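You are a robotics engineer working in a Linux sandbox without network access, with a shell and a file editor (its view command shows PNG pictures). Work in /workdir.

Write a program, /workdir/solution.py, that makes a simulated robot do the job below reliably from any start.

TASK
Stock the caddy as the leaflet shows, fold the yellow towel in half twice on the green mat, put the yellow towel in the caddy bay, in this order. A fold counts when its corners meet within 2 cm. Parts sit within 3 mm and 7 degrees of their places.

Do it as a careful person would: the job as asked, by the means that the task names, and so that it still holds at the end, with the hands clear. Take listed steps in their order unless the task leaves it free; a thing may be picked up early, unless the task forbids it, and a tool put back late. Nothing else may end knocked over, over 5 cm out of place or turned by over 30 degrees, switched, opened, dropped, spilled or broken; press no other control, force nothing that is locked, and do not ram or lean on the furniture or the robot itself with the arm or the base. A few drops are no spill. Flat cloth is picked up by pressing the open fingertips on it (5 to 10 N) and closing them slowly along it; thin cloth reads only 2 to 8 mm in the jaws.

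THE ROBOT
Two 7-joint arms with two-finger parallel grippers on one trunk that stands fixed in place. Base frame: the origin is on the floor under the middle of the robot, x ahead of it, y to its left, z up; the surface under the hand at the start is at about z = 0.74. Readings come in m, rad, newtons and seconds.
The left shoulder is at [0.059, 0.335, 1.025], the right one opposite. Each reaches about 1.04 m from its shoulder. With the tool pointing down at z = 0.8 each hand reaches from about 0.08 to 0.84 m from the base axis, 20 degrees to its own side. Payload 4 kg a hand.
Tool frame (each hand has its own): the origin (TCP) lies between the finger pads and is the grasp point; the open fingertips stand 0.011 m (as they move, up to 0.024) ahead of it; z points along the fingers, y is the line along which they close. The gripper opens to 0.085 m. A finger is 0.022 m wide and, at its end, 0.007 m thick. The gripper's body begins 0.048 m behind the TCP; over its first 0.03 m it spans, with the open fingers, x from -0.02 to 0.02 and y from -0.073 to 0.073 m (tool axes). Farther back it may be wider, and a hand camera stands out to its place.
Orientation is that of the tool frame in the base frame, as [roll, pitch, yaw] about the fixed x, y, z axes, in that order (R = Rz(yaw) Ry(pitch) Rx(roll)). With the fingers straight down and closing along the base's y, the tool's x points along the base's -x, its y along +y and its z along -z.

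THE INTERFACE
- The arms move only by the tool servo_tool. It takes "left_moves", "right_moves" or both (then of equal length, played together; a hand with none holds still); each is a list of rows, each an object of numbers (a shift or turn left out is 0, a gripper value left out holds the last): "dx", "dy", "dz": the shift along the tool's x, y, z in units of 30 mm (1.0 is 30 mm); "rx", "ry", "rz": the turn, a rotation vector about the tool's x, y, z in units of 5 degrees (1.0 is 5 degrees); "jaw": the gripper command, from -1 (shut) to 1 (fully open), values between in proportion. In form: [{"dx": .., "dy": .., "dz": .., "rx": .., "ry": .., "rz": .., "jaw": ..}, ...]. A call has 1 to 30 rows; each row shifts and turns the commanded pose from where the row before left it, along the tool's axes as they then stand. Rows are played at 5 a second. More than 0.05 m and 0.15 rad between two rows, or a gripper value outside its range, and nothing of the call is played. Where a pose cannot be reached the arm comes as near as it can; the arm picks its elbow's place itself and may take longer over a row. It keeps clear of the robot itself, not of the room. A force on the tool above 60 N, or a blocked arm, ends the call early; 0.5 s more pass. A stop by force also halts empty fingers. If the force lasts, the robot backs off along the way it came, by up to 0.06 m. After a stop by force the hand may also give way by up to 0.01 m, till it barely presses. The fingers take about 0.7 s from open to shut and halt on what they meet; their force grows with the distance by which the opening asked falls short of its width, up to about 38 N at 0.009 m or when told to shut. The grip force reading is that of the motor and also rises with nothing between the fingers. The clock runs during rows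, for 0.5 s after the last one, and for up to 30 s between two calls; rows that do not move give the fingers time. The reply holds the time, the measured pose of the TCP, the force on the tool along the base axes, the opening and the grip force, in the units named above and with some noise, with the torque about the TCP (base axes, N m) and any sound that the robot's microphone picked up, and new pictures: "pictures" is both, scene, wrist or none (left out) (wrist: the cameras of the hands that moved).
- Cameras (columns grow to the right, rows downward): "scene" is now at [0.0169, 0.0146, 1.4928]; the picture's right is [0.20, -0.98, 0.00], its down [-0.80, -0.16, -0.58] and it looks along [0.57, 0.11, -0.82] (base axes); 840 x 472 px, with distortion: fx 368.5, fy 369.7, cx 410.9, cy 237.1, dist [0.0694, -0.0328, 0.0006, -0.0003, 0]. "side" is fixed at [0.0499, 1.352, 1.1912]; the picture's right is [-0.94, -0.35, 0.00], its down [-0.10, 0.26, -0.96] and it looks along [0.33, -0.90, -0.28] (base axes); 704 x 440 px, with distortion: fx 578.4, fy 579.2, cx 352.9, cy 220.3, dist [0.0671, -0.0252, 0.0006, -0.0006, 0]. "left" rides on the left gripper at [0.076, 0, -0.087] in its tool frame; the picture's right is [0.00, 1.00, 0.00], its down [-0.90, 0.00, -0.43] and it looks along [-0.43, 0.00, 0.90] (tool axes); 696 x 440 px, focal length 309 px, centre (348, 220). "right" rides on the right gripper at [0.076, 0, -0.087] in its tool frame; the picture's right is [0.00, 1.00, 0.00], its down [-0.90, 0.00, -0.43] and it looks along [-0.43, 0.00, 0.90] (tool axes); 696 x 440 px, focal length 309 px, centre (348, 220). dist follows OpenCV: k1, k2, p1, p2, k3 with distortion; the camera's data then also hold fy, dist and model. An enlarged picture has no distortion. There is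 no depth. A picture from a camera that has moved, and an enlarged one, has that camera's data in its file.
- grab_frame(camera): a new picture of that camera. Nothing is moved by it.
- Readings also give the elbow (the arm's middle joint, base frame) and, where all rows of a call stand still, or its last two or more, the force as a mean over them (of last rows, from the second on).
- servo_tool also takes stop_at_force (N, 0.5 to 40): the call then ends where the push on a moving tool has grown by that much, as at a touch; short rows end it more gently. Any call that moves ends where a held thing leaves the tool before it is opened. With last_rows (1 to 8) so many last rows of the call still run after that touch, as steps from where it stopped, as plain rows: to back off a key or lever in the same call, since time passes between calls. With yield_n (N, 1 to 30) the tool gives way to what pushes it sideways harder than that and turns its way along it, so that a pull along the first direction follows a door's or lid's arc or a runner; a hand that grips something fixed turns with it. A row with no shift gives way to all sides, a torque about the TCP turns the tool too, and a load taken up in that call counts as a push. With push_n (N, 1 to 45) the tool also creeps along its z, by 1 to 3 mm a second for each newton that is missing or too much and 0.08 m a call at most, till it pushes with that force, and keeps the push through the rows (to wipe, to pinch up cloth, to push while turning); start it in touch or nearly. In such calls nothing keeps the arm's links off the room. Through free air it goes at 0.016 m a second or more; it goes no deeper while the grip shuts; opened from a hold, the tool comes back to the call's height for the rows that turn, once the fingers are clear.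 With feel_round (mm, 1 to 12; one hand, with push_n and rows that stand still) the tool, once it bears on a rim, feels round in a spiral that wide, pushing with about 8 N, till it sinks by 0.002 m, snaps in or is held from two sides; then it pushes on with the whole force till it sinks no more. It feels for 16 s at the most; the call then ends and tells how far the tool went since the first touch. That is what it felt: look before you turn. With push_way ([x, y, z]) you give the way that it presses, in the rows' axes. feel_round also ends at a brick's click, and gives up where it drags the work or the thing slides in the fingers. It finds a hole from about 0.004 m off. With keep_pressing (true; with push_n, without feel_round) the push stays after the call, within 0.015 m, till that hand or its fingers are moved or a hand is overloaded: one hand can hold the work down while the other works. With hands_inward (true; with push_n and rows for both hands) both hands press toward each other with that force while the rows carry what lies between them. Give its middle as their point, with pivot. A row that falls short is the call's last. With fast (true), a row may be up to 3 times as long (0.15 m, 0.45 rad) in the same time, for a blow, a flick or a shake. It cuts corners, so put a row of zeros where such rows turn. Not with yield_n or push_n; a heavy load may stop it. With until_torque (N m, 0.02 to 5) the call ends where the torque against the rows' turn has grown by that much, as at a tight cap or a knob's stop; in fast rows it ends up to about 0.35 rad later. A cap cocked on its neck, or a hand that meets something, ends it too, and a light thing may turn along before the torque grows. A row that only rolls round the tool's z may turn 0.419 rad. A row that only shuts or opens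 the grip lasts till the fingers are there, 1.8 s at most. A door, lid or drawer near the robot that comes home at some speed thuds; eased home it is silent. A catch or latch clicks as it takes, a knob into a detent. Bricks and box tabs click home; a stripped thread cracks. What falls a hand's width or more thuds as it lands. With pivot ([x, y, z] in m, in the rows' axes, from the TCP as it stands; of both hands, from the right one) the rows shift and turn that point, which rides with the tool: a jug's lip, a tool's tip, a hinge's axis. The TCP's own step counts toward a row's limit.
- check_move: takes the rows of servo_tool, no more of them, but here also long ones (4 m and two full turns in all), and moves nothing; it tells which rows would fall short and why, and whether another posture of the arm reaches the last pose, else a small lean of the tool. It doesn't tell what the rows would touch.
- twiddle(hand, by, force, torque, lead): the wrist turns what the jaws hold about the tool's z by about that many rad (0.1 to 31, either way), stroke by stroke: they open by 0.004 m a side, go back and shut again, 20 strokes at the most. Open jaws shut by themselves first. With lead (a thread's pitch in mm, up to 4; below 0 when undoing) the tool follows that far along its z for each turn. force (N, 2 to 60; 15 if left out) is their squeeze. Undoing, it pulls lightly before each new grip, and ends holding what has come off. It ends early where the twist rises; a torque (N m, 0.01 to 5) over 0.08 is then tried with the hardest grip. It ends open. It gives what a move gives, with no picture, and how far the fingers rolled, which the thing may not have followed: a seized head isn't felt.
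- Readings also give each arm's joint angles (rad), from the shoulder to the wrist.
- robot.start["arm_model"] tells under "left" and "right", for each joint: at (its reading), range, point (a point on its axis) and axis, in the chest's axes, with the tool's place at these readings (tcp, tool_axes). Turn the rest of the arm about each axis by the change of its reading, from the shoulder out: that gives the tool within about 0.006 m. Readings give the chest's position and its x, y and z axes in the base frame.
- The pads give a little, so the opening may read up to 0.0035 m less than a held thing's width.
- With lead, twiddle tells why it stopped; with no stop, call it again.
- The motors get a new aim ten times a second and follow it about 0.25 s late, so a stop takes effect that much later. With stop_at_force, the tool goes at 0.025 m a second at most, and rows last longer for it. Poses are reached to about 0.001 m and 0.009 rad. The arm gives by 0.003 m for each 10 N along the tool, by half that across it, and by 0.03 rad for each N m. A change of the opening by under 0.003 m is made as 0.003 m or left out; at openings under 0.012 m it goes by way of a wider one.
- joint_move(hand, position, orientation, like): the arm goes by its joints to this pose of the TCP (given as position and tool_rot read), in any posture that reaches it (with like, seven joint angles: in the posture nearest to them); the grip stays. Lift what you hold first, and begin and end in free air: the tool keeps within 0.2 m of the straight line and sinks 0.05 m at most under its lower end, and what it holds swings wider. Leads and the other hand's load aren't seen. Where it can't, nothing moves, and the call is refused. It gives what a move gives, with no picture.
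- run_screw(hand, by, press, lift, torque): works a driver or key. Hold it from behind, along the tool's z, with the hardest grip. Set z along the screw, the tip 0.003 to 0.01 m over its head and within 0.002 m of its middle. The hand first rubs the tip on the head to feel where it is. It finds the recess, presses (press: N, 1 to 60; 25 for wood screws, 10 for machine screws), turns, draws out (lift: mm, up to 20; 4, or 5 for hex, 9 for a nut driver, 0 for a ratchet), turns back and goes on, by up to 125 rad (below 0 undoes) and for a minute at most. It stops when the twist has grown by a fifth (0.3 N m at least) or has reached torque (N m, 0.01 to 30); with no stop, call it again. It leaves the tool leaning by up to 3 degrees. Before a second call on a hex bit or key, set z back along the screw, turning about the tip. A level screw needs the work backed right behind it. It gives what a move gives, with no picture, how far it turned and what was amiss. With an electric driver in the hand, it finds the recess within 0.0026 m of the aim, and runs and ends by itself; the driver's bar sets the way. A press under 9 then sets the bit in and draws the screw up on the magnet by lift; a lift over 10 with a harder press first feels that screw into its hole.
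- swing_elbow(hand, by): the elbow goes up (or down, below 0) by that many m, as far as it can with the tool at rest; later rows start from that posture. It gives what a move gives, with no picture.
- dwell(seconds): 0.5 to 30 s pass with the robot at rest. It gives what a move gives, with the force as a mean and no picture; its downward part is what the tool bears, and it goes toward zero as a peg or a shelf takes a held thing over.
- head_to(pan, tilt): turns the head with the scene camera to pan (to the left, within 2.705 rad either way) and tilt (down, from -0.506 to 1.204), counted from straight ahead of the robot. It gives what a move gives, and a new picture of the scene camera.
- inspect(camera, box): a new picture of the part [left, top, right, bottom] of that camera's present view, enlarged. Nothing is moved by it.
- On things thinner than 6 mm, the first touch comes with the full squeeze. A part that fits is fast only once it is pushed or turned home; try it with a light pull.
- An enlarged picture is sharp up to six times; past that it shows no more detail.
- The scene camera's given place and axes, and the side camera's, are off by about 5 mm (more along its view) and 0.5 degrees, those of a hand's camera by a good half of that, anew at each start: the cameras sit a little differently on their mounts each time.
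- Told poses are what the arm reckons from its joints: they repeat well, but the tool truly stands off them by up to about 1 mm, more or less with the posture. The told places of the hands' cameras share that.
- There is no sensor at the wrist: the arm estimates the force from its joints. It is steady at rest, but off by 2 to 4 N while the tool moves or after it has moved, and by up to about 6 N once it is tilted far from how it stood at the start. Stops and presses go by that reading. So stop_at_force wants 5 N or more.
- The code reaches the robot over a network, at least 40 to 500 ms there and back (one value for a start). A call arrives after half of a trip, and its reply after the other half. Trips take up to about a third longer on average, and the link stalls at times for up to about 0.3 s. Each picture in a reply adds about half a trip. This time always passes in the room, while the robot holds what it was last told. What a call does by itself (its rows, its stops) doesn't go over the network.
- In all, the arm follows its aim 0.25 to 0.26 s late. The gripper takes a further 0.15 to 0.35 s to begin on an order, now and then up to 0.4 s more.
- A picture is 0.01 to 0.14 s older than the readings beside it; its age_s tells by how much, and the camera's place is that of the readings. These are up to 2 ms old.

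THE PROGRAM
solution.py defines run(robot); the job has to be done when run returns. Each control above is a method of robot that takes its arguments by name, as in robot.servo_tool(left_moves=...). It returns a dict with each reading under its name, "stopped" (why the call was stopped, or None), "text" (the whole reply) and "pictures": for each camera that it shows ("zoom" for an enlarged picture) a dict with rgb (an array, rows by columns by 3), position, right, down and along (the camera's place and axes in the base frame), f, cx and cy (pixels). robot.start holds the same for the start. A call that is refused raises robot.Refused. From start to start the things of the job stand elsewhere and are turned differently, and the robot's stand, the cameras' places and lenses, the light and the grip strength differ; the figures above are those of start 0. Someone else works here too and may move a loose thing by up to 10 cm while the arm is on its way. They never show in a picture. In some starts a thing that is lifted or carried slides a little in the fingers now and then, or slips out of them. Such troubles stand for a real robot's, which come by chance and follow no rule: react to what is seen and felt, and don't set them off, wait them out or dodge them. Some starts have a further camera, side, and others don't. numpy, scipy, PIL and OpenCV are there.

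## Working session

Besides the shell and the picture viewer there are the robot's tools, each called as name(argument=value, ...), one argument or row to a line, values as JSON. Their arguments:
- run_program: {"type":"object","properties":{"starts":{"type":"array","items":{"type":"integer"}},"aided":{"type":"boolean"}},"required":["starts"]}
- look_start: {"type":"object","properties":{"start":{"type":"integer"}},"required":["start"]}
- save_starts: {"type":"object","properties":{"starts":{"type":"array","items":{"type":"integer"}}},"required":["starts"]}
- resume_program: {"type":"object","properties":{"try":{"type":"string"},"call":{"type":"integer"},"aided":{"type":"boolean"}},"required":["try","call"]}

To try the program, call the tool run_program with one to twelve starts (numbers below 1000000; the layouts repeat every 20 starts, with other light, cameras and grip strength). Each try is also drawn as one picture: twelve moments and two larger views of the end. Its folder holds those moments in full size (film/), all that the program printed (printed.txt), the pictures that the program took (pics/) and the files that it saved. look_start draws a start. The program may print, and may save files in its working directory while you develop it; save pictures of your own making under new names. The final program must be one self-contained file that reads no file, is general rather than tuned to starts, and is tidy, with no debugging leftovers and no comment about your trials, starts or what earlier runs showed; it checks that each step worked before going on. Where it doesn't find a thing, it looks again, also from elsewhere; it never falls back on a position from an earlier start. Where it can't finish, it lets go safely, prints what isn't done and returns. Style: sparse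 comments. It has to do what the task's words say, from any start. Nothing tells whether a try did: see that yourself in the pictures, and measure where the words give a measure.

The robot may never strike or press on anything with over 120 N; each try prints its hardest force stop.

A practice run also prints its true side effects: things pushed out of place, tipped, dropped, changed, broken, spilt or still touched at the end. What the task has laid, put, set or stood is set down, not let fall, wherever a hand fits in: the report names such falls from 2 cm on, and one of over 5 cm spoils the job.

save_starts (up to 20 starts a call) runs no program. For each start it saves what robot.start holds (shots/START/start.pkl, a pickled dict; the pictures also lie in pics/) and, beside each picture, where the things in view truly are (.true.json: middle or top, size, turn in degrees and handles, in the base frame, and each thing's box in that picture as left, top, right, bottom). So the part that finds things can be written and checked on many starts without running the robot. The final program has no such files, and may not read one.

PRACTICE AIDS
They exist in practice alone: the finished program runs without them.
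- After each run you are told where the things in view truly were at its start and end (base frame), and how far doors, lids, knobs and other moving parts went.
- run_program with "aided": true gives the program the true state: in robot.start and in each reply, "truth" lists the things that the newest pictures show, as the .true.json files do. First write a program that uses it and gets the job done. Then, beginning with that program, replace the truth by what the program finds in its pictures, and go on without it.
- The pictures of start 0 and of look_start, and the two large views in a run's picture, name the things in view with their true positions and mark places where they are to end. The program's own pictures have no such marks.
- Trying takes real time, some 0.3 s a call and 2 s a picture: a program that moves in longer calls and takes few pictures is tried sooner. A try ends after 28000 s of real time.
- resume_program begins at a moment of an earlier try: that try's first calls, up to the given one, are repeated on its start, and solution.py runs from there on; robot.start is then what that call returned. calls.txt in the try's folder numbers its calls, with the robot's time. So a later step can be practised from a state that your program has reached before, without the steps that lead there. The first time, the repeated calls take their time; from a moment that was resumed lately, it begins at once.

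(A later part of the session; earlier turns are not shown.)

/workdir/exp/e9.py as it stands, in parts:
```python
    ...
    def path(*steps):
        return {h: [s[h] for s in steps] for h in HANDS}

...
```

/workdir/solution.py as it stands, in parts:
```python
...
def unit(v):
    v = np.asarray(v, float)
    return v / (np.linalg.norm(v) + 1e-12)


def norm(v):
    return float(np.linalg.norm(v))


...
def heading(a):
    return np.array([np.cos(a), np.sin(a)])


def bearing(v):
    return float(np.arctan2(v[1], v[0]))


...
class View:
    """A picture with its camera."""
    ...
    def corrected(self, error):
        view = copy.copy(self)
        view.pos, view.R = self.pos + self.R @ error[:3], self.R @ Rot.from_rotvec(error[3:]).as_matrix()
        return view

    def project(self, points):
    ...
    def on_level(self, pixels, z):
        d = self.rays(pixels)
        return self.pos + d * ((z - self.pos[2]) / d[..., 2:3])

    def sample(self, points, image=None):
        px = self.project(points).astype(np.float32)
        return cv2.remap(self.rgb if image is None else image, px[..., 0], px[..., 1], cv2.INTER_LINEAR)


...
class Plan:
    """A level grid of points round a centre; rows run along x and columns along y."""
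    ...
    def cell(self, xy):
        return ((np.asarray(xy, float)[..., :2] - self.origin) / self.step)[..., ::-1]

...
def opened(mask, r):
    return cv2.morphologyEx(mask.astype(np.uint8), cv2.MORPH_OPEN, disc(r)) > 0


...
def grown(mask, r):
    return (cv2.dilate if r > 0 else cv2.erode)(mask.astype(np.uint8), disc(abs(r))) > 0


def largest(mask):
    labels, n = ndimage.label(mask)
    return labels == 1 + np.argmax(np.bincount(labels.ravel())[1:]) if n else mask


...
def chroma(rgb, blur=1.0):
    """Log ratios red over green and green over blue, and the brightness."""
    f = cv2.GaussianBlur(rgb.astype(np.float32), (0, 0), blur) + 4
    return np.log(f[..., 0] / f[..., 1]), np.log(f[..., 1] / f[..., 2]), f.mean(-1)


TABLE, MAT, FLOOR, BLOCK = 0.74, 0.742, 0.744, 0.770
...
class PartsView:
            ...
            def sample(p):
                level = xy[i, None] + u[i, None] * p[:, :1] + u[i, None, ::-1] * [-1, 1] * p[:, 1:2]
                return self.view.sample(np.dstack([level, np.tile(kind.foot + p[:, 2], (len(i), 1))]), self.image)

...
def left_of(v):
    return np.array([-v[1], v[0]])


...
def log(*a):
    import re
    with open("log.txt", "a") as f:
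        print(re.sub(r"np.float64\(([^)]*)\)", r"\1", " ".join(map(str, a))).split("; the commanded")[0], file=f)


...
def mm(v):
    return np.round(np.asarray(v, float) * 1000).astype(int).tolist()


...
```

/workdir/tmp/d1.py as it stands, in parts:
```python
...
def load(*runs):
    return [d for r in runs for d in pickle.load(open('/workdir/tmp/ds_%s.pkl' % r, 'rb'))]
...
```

View /workdir/tmp/m.png

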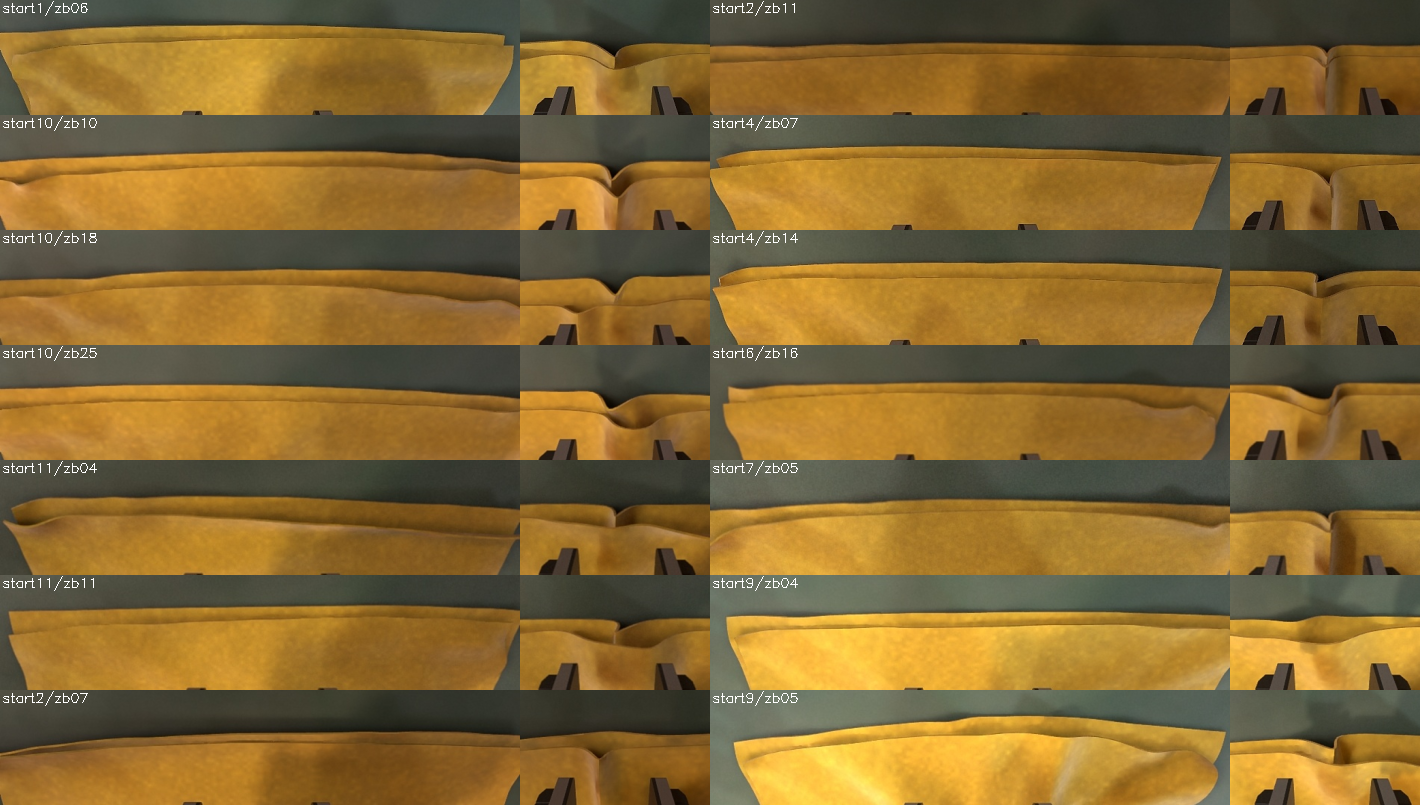

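```bash
cd /workdir; ls runs/0[67]*/c[zy]*.pkl | wc -l; cat > tmp/e1.py <<'E'
import sys,glob,pickle; sys.path.insert(0,'/workdir')
import solution as S, numpy as np, cv2
from scipy import ndimage
def data():
    for f in sorted(glob.glob('/workdir/runs/0[6-9]*/c[zy]*.pkl')):
        pic,mount,c=pickle.load(open(f,'rb'))
        if c: yield f[14:-4].replace('start','s'),S.View(pic).corrected(mount),np.array(c)
def seams(rgb):
    g=np.log(rgb[...,:2].astype(np.float32).mean(-1)+8)
    fine=cv2.GaussianBlur(g,(0,0),1.0)
    best=np.zeros_like(g)
    for a in np.arange(0,np.pi,np.pi/16):
        y,x=np.mgrid[-14:15,-14:15]
        u,v=x*np.cos(a)+y*np.sin(a),y*np.cos(a)-x*np.sin(a)
        env=np.exp(-(u/7)**2/2-(v/1.4)**2/2)
        even=env*((v/1.4)**2-1); even-=even.sum()/env.sum()*env; even/=np.abs(even).sum()
        odd=env*v; odd/=np.abs(odd).sum()
        e=cv2.filter2D(g,-1,even.astype(np.float32)); o=cv2.filter2D(g,-1,odd.astype(np.float32))
        best=np.maximum(best,np.hypot(1.3*e,0.7*o))
    return best
if __name__=='__main__':
    D=list(data()); k=int(sys.argv[1]); ims=[]
    for name,v,c in D[k:k+12]:
        s=seams(v.rgb)
        a=v.rgb[:,:,::-1].copy(); b=cv2.cvtColor(np.clip(s/0.03*255,0,255).astype(np.uint8),cv2.COLOR_GRAY2BGR)
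        for p in c:
            x,y=v.project(p).astype(int); cv2.circle(a,(int(x),int(y)),4,(255,0,0),2)
        cv2.putText(a,name,(5,25),0,0.9,(255,255,255),2)
        ims.append(cv2.resize(np.hstack([a,b]),(520,164),interpolation=cv2.INTER_AREA))
    while len(ims)%3: ims.append(ims[0]*0)
    cv2.imwrite('/workdir/tmp/m.png',np.vstack([np.hstack(ims[i:i+3]) for i in range(0,len(ims),3)]))
E
python3 tmp/e1.py 1
```

```text
63
```

View /workdir/tmp/m.png

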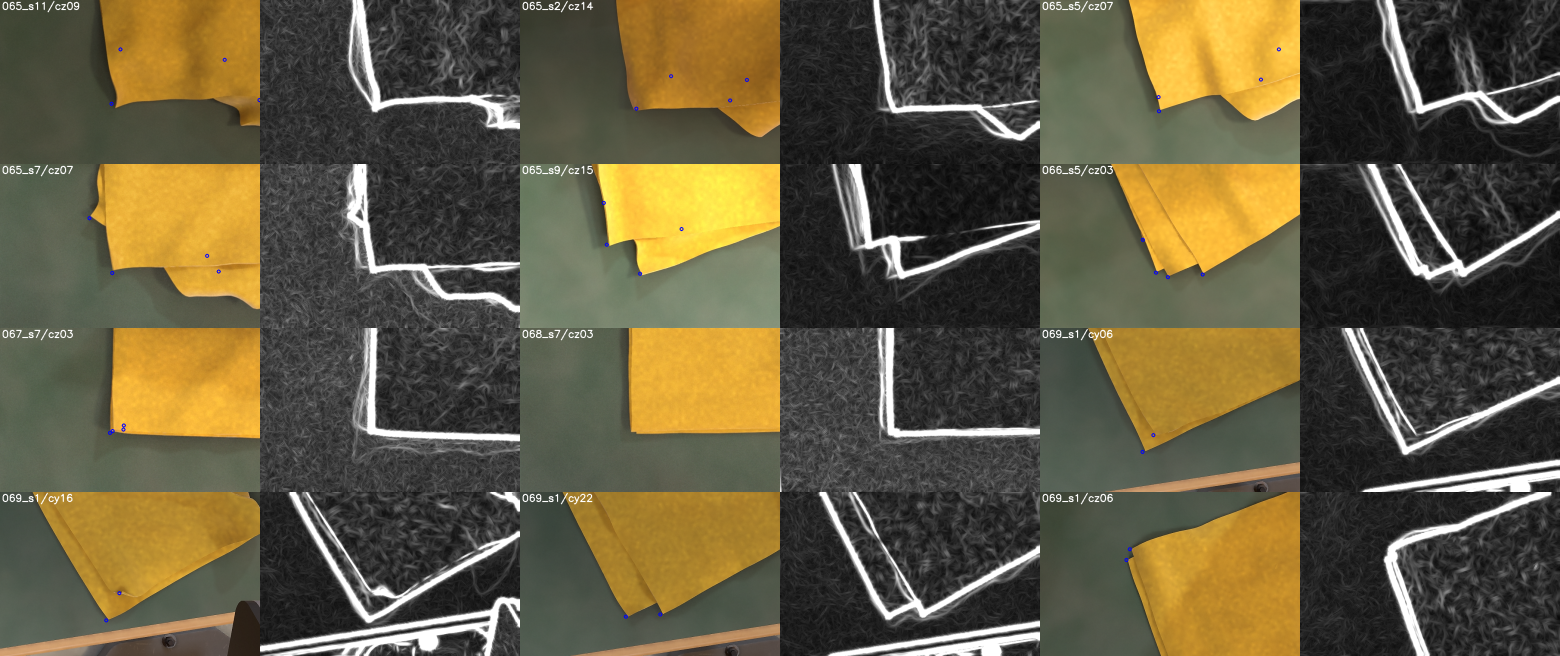

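```bash
cd /workdir; cat > tmp/e2.py <<'E'
import sys; sys.path[:0]=['/workdir','/workdir/tmp']
from solution import *
import solution as S
from e1 import data

def seams(rgb):
    """How strongly a thin line or a sharp step shows at each pixel."""
    light = np.log(rgb[..., :2].astype(np.float32).mean(-1) + 8)
    grid, best = np.mgrid[-14:15, -14:15].T, 0
    for angle in np.arange(16) * np.pi / 16:
        u, v = grid @ heading(angle) / 7, grid @ left_of(heading(angle)) / 1.4
        bell = np.exp(-(u * u + v * v) / 2)
        line, step = (cv2.filter2D(light, -1, k / np.abs(k).sum()) for k in (bell * (v * v - np.average(v * v, weights=bell)), bell * v))
        best = np.maximum(best, np.hypot(1.3 * line, 0.7 * step))
    return best

def top_layer(view, plan, mask):
    strength = view.sample(plan.points, seams(view.rgb))
    inner = grown(mask, -8)
    noise = np.median(strength[inner])
    labels, _ = ndimage.label(strength > LO * noise)
    lines = np.isin(labels, labels[strength > HI * noise])
    free = mask & ~lines
    core = largest(grown(free, -R))
    return grown(core, R), lines

LO,HI,R=[float(x) for x in sys.argv[2:5]]; R=int(R)
ims=[]; out=[]
for name,v,c in data():
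    if name[:3] in ('065','066','068') or name=='070_s7/cy02': continue
    ctr=v.on_level([v.rgb.shape[1]/2,v.rgb.shape[0]/2],MAT)[:2]
    plan=Plan(ctr,0.065,0.0005,MAT+0.004)
    im=v.sample(plan.points); rg,gb,l=chroma(im)
    mask=ndimage.binary_fill_holes(largest(opened((gb>0.6)&(l>20),2)))
    top,lines=top_layer(v,plan,mask)
    d=np.linalg.norm(c[:,None,:2]-c[:,:2],axis=-1)
    two=d.max()<0.12
    way=unit((1,1) if 'cz' in name else (-1,1)); 
    if not two: way=heading(bearing(way)+0.25)
    P=plan.points[...,:2]
    pts=[P[mask][np.argmax(P[mask]@heading(bearing(way)+a))] for a in (-0.45,0,0.45)]
    t=P[top][np.argmax(P[top]@way)]+way*(0.41*R*0.0005+0.001)
    pts=np.array(pts+[t]); est=np.linalg.norm(pts[:,None]-pts,axis=-1).max()
    near=c[np.argsort(np.linalg.norm(c[:,:2]-pts[1],axis=1))[:4 if two else 2]]
    true=np.linalg.norm(near[:,None,:2]-near[:,:2],axis=-1).max()
    out.append((name,two,mm(est),mm(true)))
    a=im[:,:,::-1].copy(); a[top]=a[top]*0.6+np.array([100,40,0]); a[lines&mask]=a[lines&mask]*0.5
    for p in near: cv2.circle(a,tuple(map(int,plan.cell(p))),4,(255,255,255),1)
    for p in pts: cv2.circle(a,tuple(map(int,plan.cell(p))),2,(0,0,255),-1)
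    a=np.ascontiguousarray(a[::-1,::-1][30:-50,30:-50]); cv2.putText(a,'%s %d/%d'%(name[4:],mm(est),mm(true)),(2,12),0,0.42,(255,255,255),1); ims.append(a)
print([o[2:] for o in out if o[1]]); print(sorted(o[2:] for o in out if not o[1]))
while len(ims)%9: ims.append(ims[0]*0)
cv2.imwrite('/workdir/tmp/m.png',np.vstack([np.hstack(ims[i:i+9]) for i in range(0,len(ims),9)]))
E
python3 tmp/e2.py 0 2.0 3.5 10
```

```text
[(2, 12), (19, 23), (21, 25), (12, 9), (13, 19), (4, 16), (10, 11), (6, 28), (12, 16), (15, 21), (17, 84), (21, 19)]
[(3, 14), (4, 10), (5, 22), (5, 23), (6, 6), (6, 6), (8, 6), (8, 8), (9, 8), (9, 8), (9, 10), (9, 10), (9, 33), (10, 8), (11, 9), (11, 10), (11, 10), (12, 10), (12, 11), (12, 12), (12, 12), (13, 11), (14, 13), (14, 15), (15, 8), (15, 11), (15, 12), (15, 15), (16, 12), (16, 15), (17, 9), (17, 16), (19, 16), (20, 8), (20, 18), (20, 20), (22, 18), (22, 25), (28, 27), (29, 26), (37, 39), (55, 57)]
```

View /workdir/tmp/m.png

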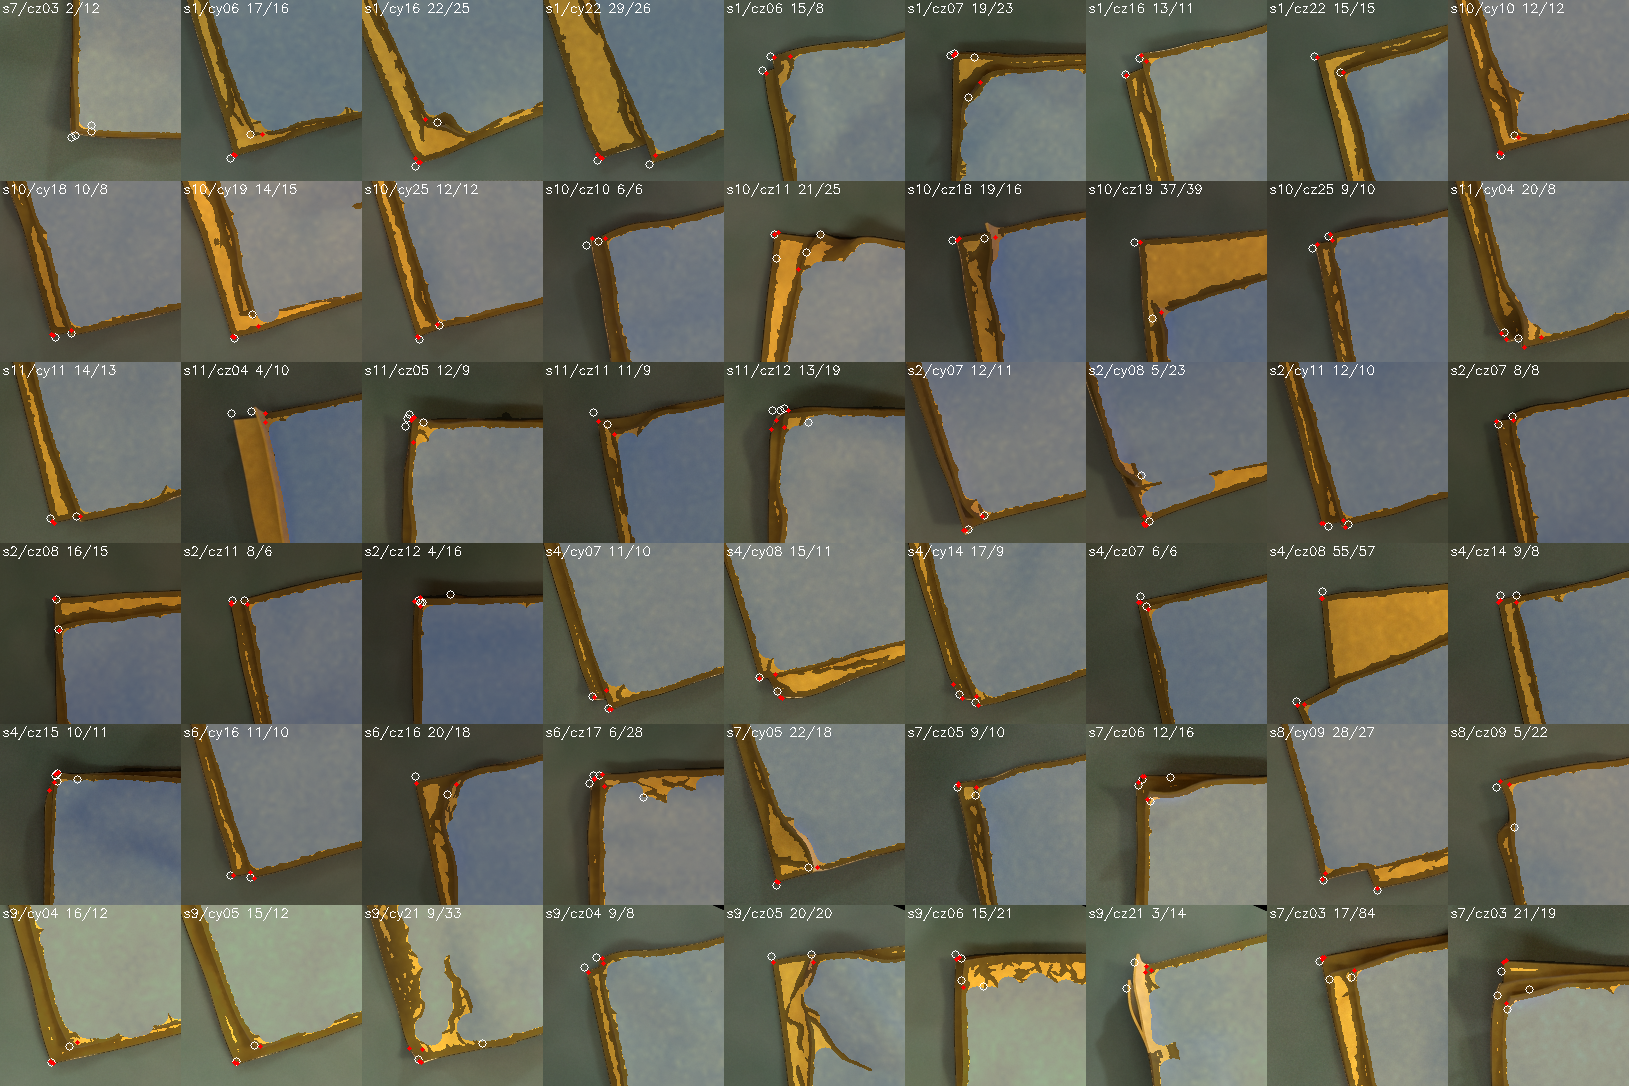

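```bash
cd /workdir; ls runs/069*/notip*; cat > tmp/n1.py <<'E'
import sys,glob,json,re,os; sys.path.insert(0,'/workdir')
from solution import *
for f in sorted(glob.glob('runs/069*/notip*.jpg')):
    d=os.path.dirname(f); a=cv2.imread(f).astype(float)
    best=min(glob.glob(d+'/pics/*_left.png')+glob.glob(d+'/pics/*_right.png'),key=lambda p:np.abs(cv2.imread(p)[::8,::8]-a[::8,::8]).mean())
    j=json.load(open(best[:-3]+'json')); j=j.get('camera',j)
    if 'f' not in j: print(j); break
    v=View(dict(j,rgb=cv2.imread(best)[:,:,::-1]))
    mat=np.array(eval(re.findall(r'\[[^\[\]]*\]',open(d+'/log.txt').readline())[-1]))
    rg,gb,light=chroma(v.sample(Plan(mat,0.19,0.004,MAT).points),0.5)
    green=(light>15)&(rg<np.percentile(rg[light>15],10)+0.06)
    print(f,best[-14:],'seen',(light>15).mean().round(2),'ref',np.median(rg[green]).round(2),np.median(gb[green]).round(2),'pcts',np.percentile(rg[light>15],[1,10,30]).round(2),mm(v.pos),mat)
E
python3 tmp/n1.py
```

```text
runs/069_start0/notip14.jpg
runs/069_start2/notip03.jpg
runs/069_start2/notip04.jpg
runs/069_start7/notip02.jpg
runs/069_start9/notip11.jpg
runs/069_start0/notip14.jpg /253_right.png seen 0.21 ref 0.27 1.03 pcts [-0.02  0.25  0.26] [415, 255, 921] [0.6066 0.3341]
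runs/069_start2/notip03.jpg s/073_left.png seen 0.26 ref 0.35 0.98 pcts [0.01 0.31 0.35] [479, 64, 936] [0.6113 0.2226]
runs/069_start2/notip04.jpg s/080_left.png seen 0.27 ref 0.35 0.91 pcts [0.01 0.3  0.35] [481, 65, 937] [0.6113 0.2226]
runs/069_start7/notip02.jpg s/066_left.png seen 0.29 ref 0.25 0.71 pcts [-0.06  0.22  0.25] [386, 186, 922] [0.5029 0.3424]
runs/069_start9/notip11.jpg s/242_left.png seen 0.19 ref 0.08 1.07 pcts [-0.06  0.07  0.13] [393, -18, 922] [0.5036 0.1375]
```

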